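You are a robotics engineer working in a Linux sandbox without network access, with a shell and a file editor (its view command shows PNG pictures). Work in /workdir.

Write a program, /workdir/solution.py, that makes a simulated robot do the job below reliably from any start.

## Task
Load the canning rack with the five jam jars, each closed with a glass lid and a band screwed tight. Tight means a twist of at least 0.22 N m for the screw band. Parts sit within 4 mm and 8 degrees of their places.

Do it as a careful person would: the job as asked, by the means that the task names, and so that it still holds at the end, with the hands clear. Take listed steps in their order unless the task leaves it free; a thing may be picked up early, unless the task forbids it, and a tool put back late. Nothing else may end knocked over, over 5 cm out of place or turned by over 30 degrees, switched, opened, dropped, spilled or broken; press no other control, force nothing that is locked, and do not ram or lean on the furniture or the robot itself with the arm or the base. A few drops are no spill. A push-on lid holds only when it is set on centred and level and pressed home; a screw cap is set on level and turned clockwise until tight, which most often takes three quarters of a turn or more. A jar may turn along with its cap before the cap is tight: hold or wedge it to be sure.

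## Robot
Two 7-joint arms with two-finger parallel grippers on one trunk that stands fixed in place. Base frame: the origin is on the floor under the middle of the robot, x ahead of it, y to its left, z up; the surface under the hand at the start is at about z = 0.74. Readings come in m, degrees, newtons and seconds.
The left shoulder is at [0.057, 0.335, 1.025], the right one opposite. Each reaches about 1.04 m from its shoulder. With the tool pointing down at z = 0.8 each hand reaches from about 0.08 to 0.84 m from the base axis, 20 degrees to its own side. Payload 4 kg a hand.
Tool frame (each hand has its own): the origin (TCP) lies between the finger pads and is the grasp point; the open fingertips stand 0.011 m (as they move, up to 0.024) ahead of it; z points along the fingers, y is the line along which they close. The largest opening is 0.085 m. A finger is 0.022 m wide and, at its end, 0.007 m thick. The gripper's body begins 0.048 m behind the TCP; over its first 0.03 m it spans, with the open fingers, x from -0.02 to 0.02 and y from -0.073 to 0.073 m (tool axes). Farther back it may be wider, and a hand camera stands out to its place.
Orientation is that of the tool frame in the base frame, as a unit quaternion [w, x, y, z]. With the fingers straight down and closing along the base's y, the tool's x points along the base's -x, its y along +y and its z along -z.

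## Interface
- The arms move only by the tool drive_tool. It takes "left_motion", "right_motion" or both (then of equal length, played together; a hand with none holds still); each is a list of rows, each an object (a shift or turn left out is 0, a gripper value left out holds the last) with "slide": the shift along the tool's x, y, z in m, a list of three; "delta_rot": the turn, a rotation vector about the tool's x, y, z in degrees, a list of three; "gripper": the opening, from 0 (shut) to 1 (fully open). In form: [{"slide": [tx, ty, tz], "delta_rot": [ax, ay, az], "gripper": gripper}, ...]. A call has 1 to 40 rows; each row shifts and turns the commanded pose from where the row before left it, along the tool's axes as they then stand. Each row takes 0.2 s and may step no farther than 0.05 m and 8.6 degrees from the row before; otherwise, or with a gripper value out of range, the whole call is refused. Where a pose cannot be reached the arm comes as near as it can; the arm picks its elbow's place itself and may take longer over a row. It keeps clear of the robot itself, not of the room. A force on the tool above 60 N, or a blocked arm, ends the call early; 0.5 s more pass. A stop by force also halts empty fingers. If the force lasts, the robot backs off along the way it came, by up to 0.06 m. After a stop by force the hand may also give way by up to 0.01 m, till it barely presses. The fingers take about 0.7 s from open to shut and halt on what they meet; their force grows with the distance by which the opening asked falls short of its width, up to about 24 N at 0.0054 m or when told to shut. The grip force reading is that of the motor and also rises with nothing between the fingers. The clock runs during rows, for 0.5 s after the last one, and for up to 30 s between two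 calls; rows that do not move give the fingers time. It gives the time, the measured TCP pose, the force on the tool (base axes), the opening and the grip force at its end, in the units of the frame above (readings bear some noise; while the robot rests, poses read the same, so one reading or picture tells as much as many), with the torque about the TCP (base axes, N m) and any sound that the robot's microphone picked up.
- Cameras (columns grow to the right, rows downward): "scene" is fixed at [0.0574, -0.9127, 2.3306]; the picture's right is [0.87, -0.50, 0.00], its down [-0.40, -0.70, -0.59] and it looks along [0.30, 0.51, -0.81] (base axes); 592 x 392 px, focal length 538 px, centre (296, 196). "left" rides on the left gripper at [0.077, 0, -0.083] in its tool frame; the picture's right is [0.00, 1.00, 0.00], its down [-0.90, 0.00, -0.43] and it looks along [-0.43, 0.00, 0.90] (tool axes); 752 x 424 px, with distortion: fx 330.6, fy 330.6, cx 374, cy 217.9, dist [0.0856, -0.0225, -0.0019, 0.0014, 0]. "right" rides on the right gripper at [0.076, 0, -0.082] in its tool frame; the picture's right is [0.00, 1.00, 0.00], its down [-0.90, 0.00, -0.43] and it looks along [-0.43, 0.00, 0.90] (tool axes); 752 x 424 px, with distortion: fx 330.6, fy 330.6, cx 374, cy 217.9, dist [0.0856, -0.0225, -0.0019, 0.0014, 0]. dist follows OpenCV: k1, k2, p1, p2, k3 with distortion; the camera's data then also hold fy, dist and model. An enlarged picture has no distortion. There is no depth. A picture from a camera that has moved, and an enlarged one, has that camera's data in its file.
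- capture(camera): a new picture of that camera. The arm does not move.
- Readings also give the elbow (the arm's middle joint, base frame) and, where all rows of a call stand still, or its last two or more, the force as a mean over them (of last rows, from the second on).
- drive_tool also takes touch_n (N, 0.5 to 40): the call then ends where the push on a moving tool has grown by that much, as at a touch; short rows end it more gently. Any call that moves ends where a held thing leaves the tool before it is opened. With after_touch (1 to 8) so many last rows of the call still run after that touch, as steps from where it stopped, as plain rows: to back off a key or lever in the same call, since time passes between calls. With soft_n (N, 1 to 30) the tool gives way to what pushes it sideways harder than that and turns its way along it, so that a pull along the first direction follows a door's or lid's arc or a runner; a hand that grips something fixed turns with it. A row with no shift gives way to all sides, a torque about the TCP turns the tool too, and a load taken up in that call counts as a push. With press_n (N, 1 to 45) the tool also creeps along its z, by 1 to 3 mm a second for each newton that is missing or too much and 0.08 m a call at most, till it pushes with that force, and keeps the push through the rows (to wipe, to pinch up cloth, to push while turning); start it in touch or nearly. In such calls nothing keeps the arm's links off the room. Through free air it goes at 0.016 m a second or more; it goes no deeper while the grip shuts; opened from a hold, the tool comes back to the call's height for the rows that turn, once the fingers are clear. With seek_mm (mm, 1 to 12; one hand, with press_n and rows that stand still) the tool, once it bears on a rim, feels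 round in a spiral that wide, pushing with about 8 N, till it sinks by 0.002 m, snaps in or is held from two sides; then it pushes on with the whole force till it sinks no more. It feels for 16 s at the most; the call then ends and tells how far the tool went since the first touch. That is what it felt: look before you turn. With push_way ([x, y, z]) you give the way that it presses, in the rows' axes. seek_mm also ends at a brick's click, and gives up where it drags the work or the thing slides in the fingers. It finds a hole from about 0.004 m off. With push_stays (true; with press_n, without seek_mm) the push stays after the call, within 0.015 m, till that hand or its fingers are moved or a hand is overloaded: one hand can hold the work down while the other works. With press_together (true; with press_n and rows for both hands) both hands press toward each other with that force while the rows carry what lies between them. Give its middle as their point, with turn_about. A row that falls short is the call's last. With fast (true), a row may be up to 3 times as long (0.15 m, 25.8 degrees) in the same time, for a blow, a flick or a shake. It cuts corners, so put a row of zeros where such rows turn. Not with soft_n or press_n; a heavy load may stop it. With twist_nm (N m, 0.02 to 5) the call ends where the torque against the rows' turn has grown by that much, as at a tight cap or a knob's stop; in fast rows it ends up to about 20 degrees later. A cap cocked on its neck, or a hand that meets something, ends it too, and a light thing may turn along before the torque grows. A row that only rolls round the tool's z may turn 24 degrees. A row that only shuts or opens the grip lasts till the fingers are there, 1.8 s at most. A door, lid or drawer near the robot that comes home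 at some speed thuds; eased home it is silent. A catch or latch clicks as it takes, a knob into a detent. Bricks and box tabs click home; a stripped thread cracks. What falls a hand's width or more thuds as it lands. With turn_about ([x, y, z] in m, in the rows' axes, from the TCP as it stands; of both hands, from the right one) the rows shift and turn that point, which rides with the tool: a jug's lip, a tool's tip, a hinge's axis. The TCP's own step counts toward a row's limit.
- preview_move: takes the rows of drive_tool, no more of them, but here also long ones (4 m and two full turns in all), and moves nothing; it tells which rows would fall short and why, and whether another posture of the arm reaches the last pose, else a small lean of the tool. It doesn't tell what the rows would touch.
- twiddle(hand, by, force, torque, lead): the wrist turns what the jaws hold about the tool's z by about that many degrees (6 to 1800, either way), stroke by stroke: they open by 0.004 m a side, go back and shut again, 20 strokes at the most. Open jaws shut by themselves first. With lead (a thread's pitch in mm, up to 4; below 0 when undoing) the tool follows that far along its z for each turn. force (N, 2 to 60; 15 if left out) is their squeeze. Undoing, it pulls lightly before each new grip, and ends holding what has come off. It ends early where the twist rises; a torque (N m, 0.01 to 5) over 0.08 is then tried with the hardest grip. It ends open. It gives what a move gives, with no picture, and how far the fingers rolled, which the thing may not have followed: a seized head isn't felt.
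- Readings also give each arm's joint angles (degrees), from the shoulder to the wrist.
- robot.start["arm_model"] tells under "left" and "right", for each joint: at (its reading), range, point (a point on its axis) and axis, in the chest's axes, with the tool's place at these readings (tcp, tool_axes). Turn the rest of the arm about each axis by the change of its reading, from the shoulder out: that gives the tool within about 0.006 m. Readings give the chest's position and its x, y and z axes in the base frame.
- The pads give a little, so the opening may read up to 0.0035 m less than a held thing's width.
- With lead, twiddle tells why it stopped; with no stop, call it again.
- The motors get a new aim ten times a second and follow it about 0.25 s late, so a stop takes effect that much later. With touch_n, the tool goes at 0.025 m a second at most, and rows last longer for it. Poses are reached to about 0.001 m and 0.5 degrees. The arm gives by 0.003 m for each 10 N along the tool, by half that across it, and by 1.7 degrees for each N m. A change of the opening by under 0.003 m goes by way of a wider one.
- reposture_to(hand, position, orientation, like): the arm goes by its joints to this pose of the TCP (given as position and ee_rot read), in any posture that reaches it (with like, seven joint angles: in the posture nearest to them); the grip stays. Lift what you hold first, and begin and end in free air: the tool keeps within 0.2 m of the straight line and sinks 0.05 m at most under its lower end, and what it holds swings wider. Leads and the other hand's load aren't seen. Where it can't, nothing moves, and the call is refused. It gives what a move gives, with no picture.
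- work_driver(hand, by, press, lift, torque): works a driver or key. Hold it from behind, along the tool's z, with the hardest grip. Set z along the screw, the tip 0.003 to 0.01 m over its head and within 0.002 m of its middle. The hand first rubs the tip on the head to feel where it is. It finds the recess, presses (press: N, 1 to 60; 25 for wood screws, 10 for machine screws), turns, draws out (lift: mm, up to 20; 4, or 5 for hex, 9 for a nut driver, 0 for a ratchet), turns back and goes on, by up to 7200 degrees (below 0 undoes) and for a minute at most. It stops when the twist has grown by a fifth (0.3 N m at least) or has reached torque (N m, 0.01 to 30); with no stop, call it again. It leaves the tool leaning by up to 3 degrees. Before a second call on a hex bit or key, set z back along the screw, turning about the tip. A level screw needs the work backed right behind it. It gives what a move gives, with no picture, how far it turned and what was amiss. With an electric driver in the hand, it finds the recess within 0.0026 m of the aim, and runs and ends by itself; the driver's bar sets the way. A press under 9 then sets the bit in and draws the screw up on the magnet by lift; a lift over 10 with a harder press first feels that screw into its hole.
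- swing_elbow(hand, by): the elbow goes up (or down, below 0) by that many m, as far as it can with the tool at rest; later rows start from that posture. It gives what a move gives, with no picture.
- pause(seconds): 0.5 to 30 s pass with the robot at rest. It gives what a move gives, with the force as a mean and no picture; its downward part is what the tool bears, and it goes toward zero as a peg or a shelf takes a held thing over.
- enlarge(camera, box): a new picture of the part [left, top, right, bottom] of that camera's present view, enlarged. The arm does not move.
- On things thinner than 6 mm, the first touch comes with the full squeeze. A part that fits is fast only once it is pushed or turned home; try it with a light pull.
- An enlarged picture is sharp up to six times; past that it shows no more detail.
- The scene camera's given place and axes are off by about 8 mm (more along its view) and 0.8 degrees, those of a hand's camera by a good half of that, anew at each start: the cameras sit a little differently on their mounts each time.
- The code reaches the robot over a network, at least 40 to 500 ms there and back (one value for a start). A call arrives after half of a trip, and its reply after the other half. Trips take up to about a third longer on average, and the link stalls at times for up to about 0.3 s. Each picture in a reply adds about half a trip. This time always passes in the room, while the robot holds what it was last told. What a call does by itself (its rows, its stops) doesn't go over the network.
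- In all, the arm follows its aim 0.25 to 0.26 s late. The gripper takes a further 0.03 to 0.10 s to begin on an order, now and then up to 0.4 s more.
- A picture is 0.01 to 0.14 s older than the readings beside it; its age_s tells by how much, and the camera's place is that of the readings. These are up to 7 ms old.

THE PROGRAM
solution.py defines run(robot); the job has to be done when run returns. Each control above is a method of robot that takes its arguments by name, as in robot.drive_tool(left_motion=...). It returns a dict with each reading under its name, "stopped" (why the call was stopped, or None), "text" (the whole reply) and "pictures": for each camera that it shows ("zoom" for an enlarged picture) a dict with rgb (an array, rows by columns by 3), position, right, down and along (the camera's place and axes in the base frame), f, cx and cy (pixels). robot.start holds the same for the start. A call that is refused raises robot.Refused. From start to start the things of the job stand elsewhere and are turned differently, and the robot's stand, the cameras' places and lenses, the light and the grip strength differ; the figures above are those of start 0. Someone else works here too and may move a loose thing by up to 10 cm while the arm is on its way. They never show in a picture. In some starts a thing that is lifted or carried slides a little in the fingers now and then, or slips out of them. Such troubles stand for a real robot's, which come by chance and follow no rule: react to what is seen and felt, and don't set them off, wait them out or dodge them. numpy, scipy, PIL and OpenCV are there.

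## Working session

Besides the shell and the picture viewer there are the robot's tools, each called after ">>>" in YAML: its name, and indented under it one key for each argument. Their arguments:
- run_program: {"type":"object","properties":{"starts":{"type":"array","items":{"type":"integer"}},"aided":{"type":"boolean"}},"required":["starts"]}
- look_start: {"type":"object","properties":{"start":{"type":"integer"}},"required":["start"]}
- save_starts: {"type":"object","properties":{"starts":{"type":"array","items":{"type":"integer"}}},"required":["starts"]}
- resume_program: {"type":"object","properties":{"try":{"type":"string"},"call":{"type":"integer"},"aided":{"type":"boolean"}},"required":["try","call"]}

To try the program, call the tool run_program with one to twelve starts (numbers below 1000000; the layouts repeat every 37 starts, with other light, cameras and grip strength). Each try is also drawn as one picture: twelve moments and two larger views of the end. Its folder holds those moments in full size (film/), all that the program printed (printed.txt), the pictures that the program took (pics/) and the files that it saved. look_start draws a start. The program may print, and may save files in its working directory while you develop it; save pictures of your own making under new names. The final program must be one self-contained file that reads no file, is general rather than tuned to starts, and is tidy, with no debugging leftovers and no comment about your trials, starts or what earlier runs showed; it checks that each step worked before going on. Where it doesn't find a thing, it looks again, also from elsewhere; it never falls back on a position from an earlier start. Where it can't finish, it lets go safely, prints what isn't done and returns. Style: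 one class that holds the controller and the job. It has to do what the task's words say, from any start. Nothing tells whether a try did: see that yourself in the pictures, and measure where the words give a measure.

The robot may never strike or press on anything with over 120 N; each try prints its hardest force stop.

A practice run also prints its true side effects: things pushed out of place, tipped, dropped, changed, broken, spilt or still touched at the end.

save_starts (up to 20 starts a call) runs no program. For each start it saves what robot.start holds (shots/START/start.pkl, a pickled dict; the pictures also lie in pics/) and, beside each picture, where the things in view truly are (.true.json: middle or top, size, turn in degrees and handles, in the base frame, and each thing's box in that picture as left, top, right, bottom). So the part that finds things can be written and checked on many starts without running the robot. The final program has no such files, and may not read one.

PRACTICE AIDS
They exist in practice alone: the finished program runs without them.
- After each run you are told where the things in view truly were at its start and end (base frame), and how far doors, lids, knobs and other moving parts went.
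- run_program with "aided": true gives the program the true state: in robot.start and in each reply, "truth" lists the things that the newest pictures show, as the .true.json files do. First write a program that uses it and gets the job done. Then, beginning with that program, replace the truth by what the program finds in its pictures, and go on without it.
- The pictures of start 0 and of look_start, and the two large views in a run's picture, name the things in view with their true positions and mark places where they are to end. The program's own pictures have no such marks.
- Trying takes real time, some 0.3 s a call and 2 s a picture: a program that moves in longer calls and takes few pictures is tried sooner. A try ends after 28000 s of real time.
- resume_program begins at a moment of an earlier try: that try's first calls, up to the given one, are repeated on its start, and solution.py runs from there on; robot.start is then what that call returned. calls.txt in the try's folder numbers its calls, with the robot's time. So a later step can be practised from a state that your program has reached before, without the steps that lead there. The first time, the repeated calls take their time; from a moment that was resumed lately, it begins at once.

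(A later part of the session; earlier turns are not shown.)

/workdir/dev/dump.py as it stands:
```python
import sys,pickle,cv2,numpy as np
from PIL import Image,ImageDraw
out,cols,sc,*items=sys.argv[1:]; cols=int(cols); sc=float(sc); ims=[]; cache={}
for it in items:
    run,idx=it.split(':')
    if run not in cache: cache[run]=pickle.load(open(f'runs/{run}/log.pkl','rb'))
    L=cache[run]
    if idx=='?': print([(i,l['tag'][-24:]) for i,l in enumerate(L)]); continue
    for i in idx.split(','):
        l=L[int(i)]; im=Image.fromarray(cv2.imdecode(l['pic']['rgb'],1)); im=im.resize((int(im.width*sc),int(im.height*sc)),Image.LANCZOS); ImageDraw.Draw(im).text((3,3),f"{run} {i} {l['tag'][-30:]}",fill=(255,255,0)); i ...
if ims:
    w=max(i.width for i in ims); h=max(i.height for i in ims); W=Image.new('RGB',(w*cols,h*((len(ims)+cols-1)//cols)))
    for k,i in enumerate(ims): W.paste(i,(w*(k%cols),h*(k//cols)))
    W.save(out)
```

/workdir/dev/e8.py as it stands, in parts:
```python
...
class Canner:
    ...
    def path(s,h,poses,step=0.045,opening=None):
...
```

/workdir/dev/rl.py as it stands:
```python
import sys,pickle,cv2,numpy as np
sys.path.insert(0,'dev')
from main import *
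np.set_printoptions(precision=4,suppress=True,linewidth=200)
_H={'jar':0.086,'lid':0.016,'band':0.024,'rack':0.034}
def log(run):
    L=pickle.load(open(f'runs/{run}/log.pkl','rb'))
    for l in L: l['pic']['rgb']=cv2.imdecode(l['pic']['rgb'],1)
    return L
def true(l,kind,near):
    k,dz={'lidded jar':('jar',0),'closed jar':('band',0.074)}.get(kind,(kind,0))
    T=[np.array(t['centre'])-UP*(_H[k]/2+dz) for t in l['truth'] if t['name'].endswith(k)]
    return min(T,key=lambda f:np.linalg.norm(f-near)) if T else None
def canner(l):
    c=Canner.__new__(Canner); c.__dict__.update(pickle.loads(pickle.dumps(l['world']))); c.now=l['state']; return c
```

```bash
cd /workdir && python dev/dump.py tmp/a.png 2 1 '019_start5:?'; python - <<'E'
import sys; sys.path.insert(0,'dev')
from rl import *
L=log('019_start5')
for i,l in enumerate(L): print(i,l['tag'][-20:],[(t['name'],t['centre'],t['tilt']) for t in l['truth'] if t['tilt']>5], len(l['truth']))
E
```

```text
[(0, 'survey/overview'), (1, 'survey/overview'), (2, 'survey/overview'), (3, 'survey/overview'), (4, 'rvey/find_rack/calibrate'), (5, 'rvey/find_rack/calibrate'), (6, 'rvey/find_rack/calibrate'), (7, 'rvey/find_rack/calibrate'), (8, 'rvey/find_rack/calibrate'), (9, 'rvey/find_rack/calibrate'), (10, 'rvey/find_rack/calibrate'), (11, 'rvey/find_rack/calibrate'), (12, 'rvey/find_rack/calibrate'), (13, 'rvey/find_rack/calibrate'), (14, 'take/pick/sight'), (15, 'take/pick'), (16, 'set_down'), (17, 'take/pick/sight'), (18, 'take/pick'), (19, 'set_down'), (20, 'tip/pick/sight'), (21, 'tip/pick'), (22, 'tip/pick/sight'), (23, 'tip/pick'), (24, 'overview'), (25, 'overview'), (26, 'overview'), (27, 'overview'), (28, 'overview'), (29, 'overview'), (30, 'overview'), (31, 'overview'), (32, 'overview'), (33, 'overview'), (34, ''),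 (35, ''), (36, ''), (37, ''), (38, ''), (39, ''), (40, ''), (41, ''), (42, ''), (43, ''), (44, ''), (45, '')]
0 survey/overview [] 16
1 survey/overview [] 16
2 survey/overview [] 16
3 survey/overview [] 16
4 /find_rack/calibrate [] 16
5 /find_rack/calibrate [] 16
6 /find_rack/calibrate [] 16
7 /find_rack/calibrate [] 16
8 /find_rack/calibrate [] 16
9 /find_rack/calibrate [] 16
10 /find_rack/calibrate [] 16
11 /find_rack/calibrate [] 16
12 /find_rack/calibrate [] 16
13 /find_rack/calibrate [] 16
14 take/pick/sight [] 16
15 take/pick [] 16
16 set_down [('glass jar lid', [0.359, -0.097, 0.953], 180)] 15
17 take/pick/sight [] 0
18 take/pick [] 0
19 set_down [] 0
20 tip/pick/sight [] 0
21 tip/pick [] 0
22 tip/pick/sight [] 0
23 tip/pick [] 0
24 overview [] 0
25 overview [] 0
26 overview [] 0
27 overview [] 0
28 overview [] 0
29 overview [] 0
30 overview [] 0
31 overview [] 0
32 overview [] 0
33 overview [] 0
34  [] 0
35  [] 0
36  [] 0
37  [] 0
38  [] 0
39  [] 0
40  [] 0
41  [] 0
42  [] 0
43  [] 0
44  [] 0
45  [] 0
```

```bash
cd /workdir && python dev/dump.py tmp/a.png 3 0.7 '019_start5:34,35,36,37,38,39,40,41,42,43,44,45'; python dev/dump.py tmp/b.png 2 1 '019_start5:24,25,26,27'
```

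```text
(no output)
```

View /workdir/tmp/a.png

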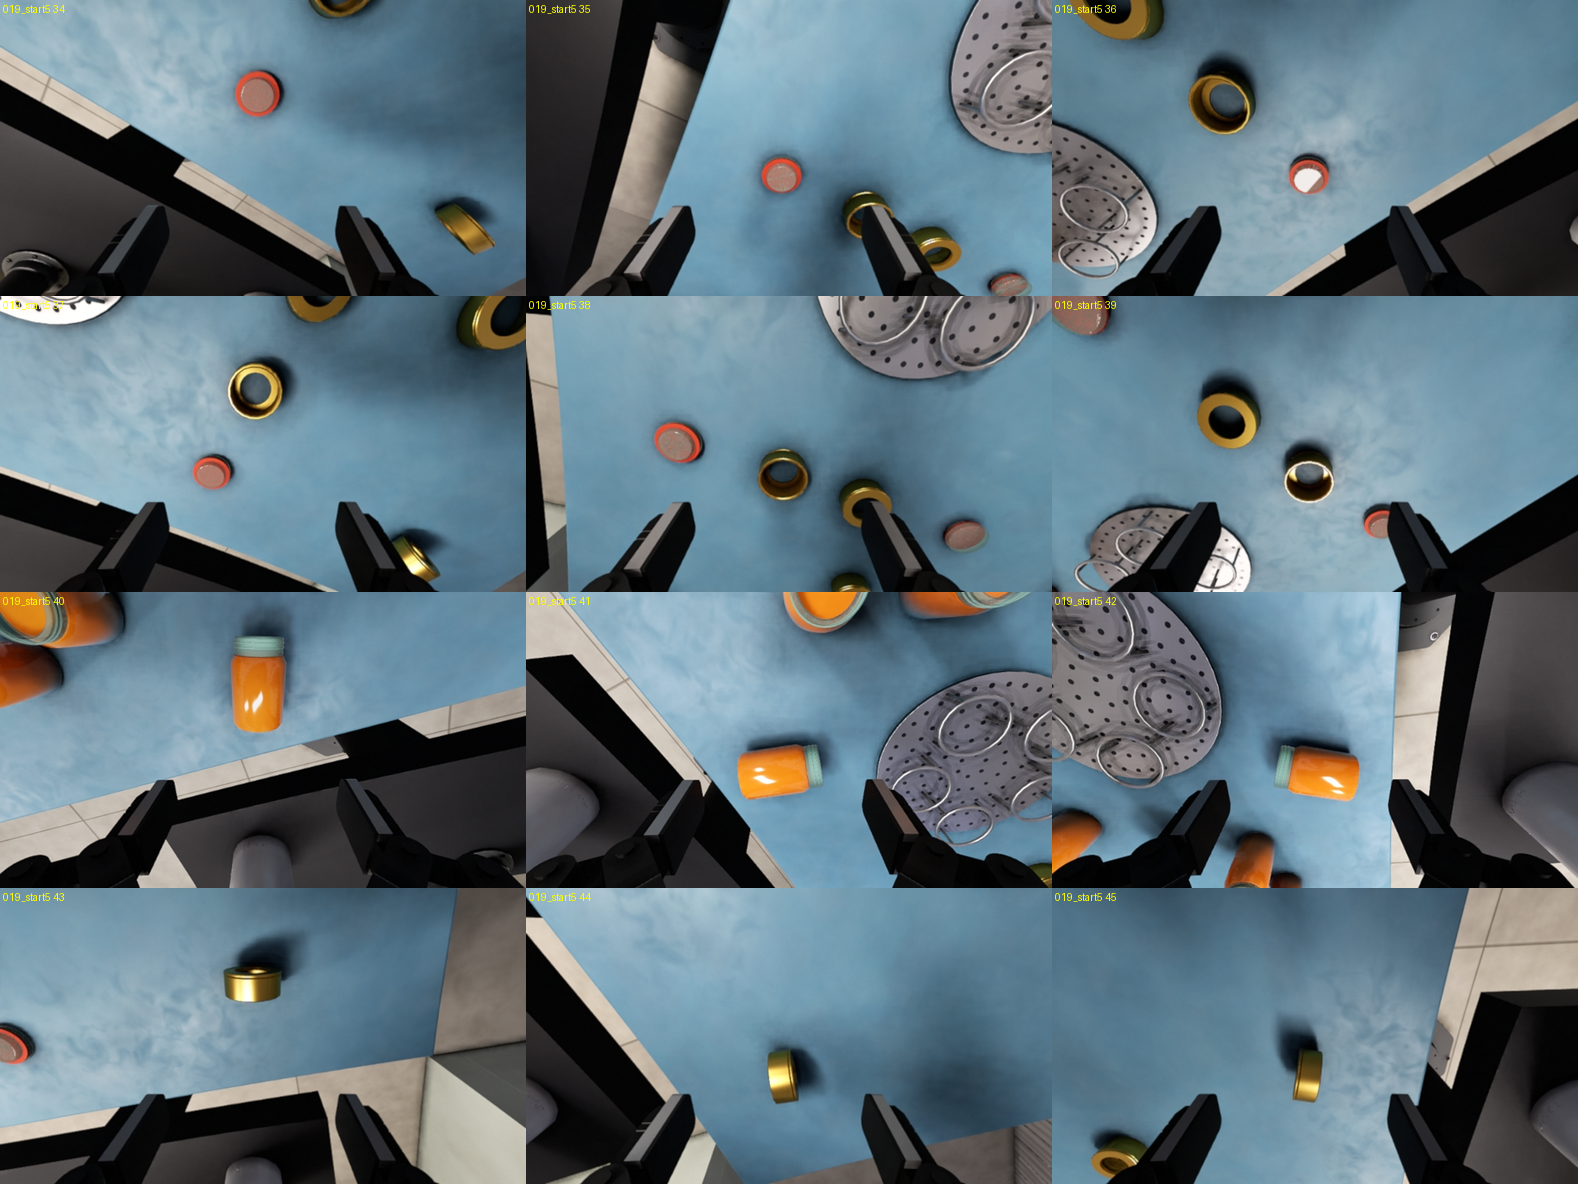

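View /workdir/tmp/b.png

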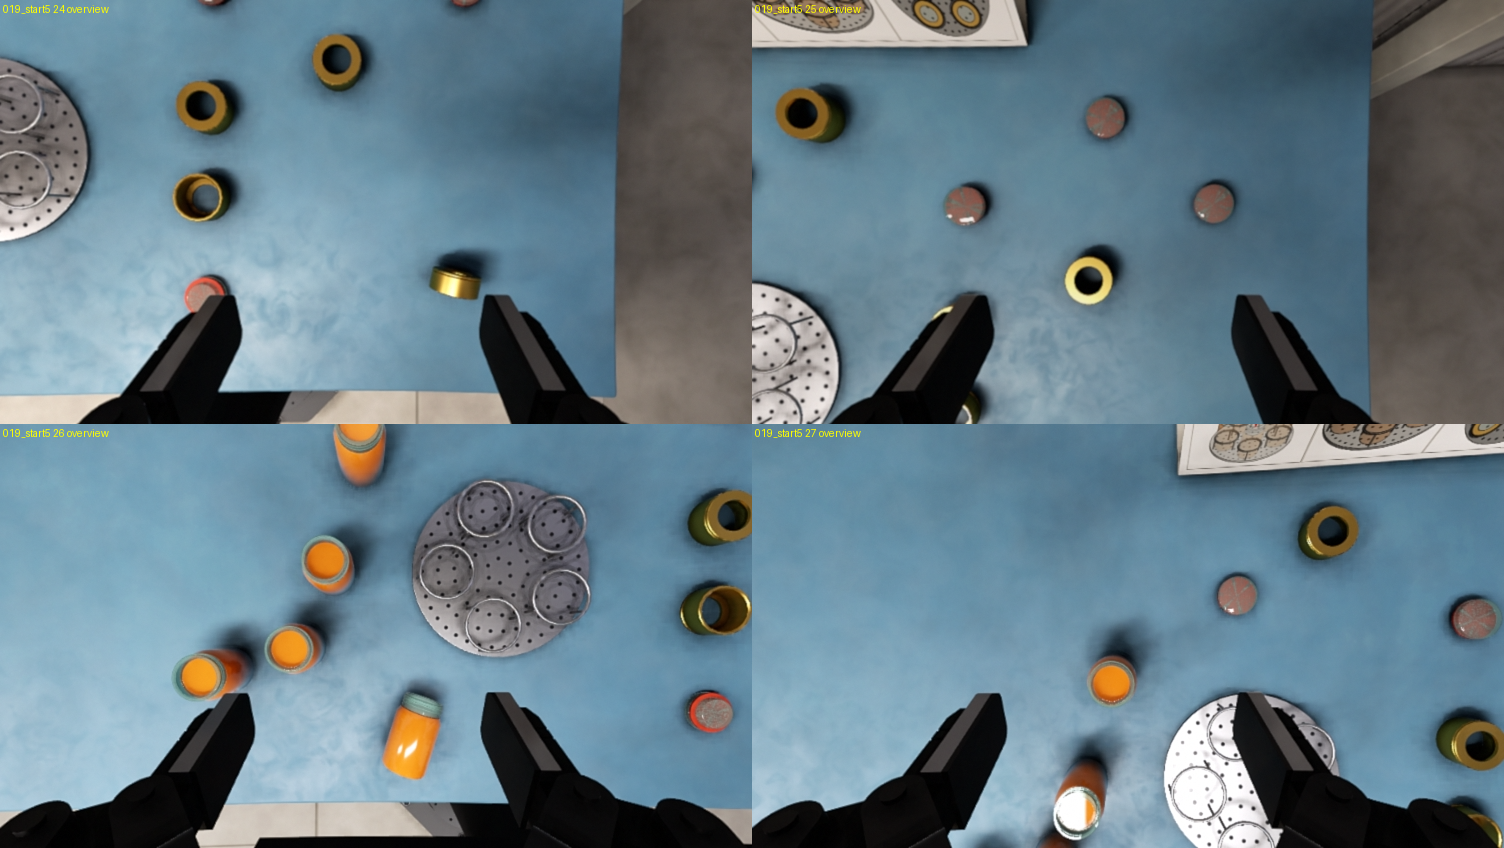

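```bash
cd /workdir && cat dev/main.py dev/tail.py > solution.py; python -c "import solution"; cp dev/main.py dev/main_v2.py
```

```text
(no output)
```

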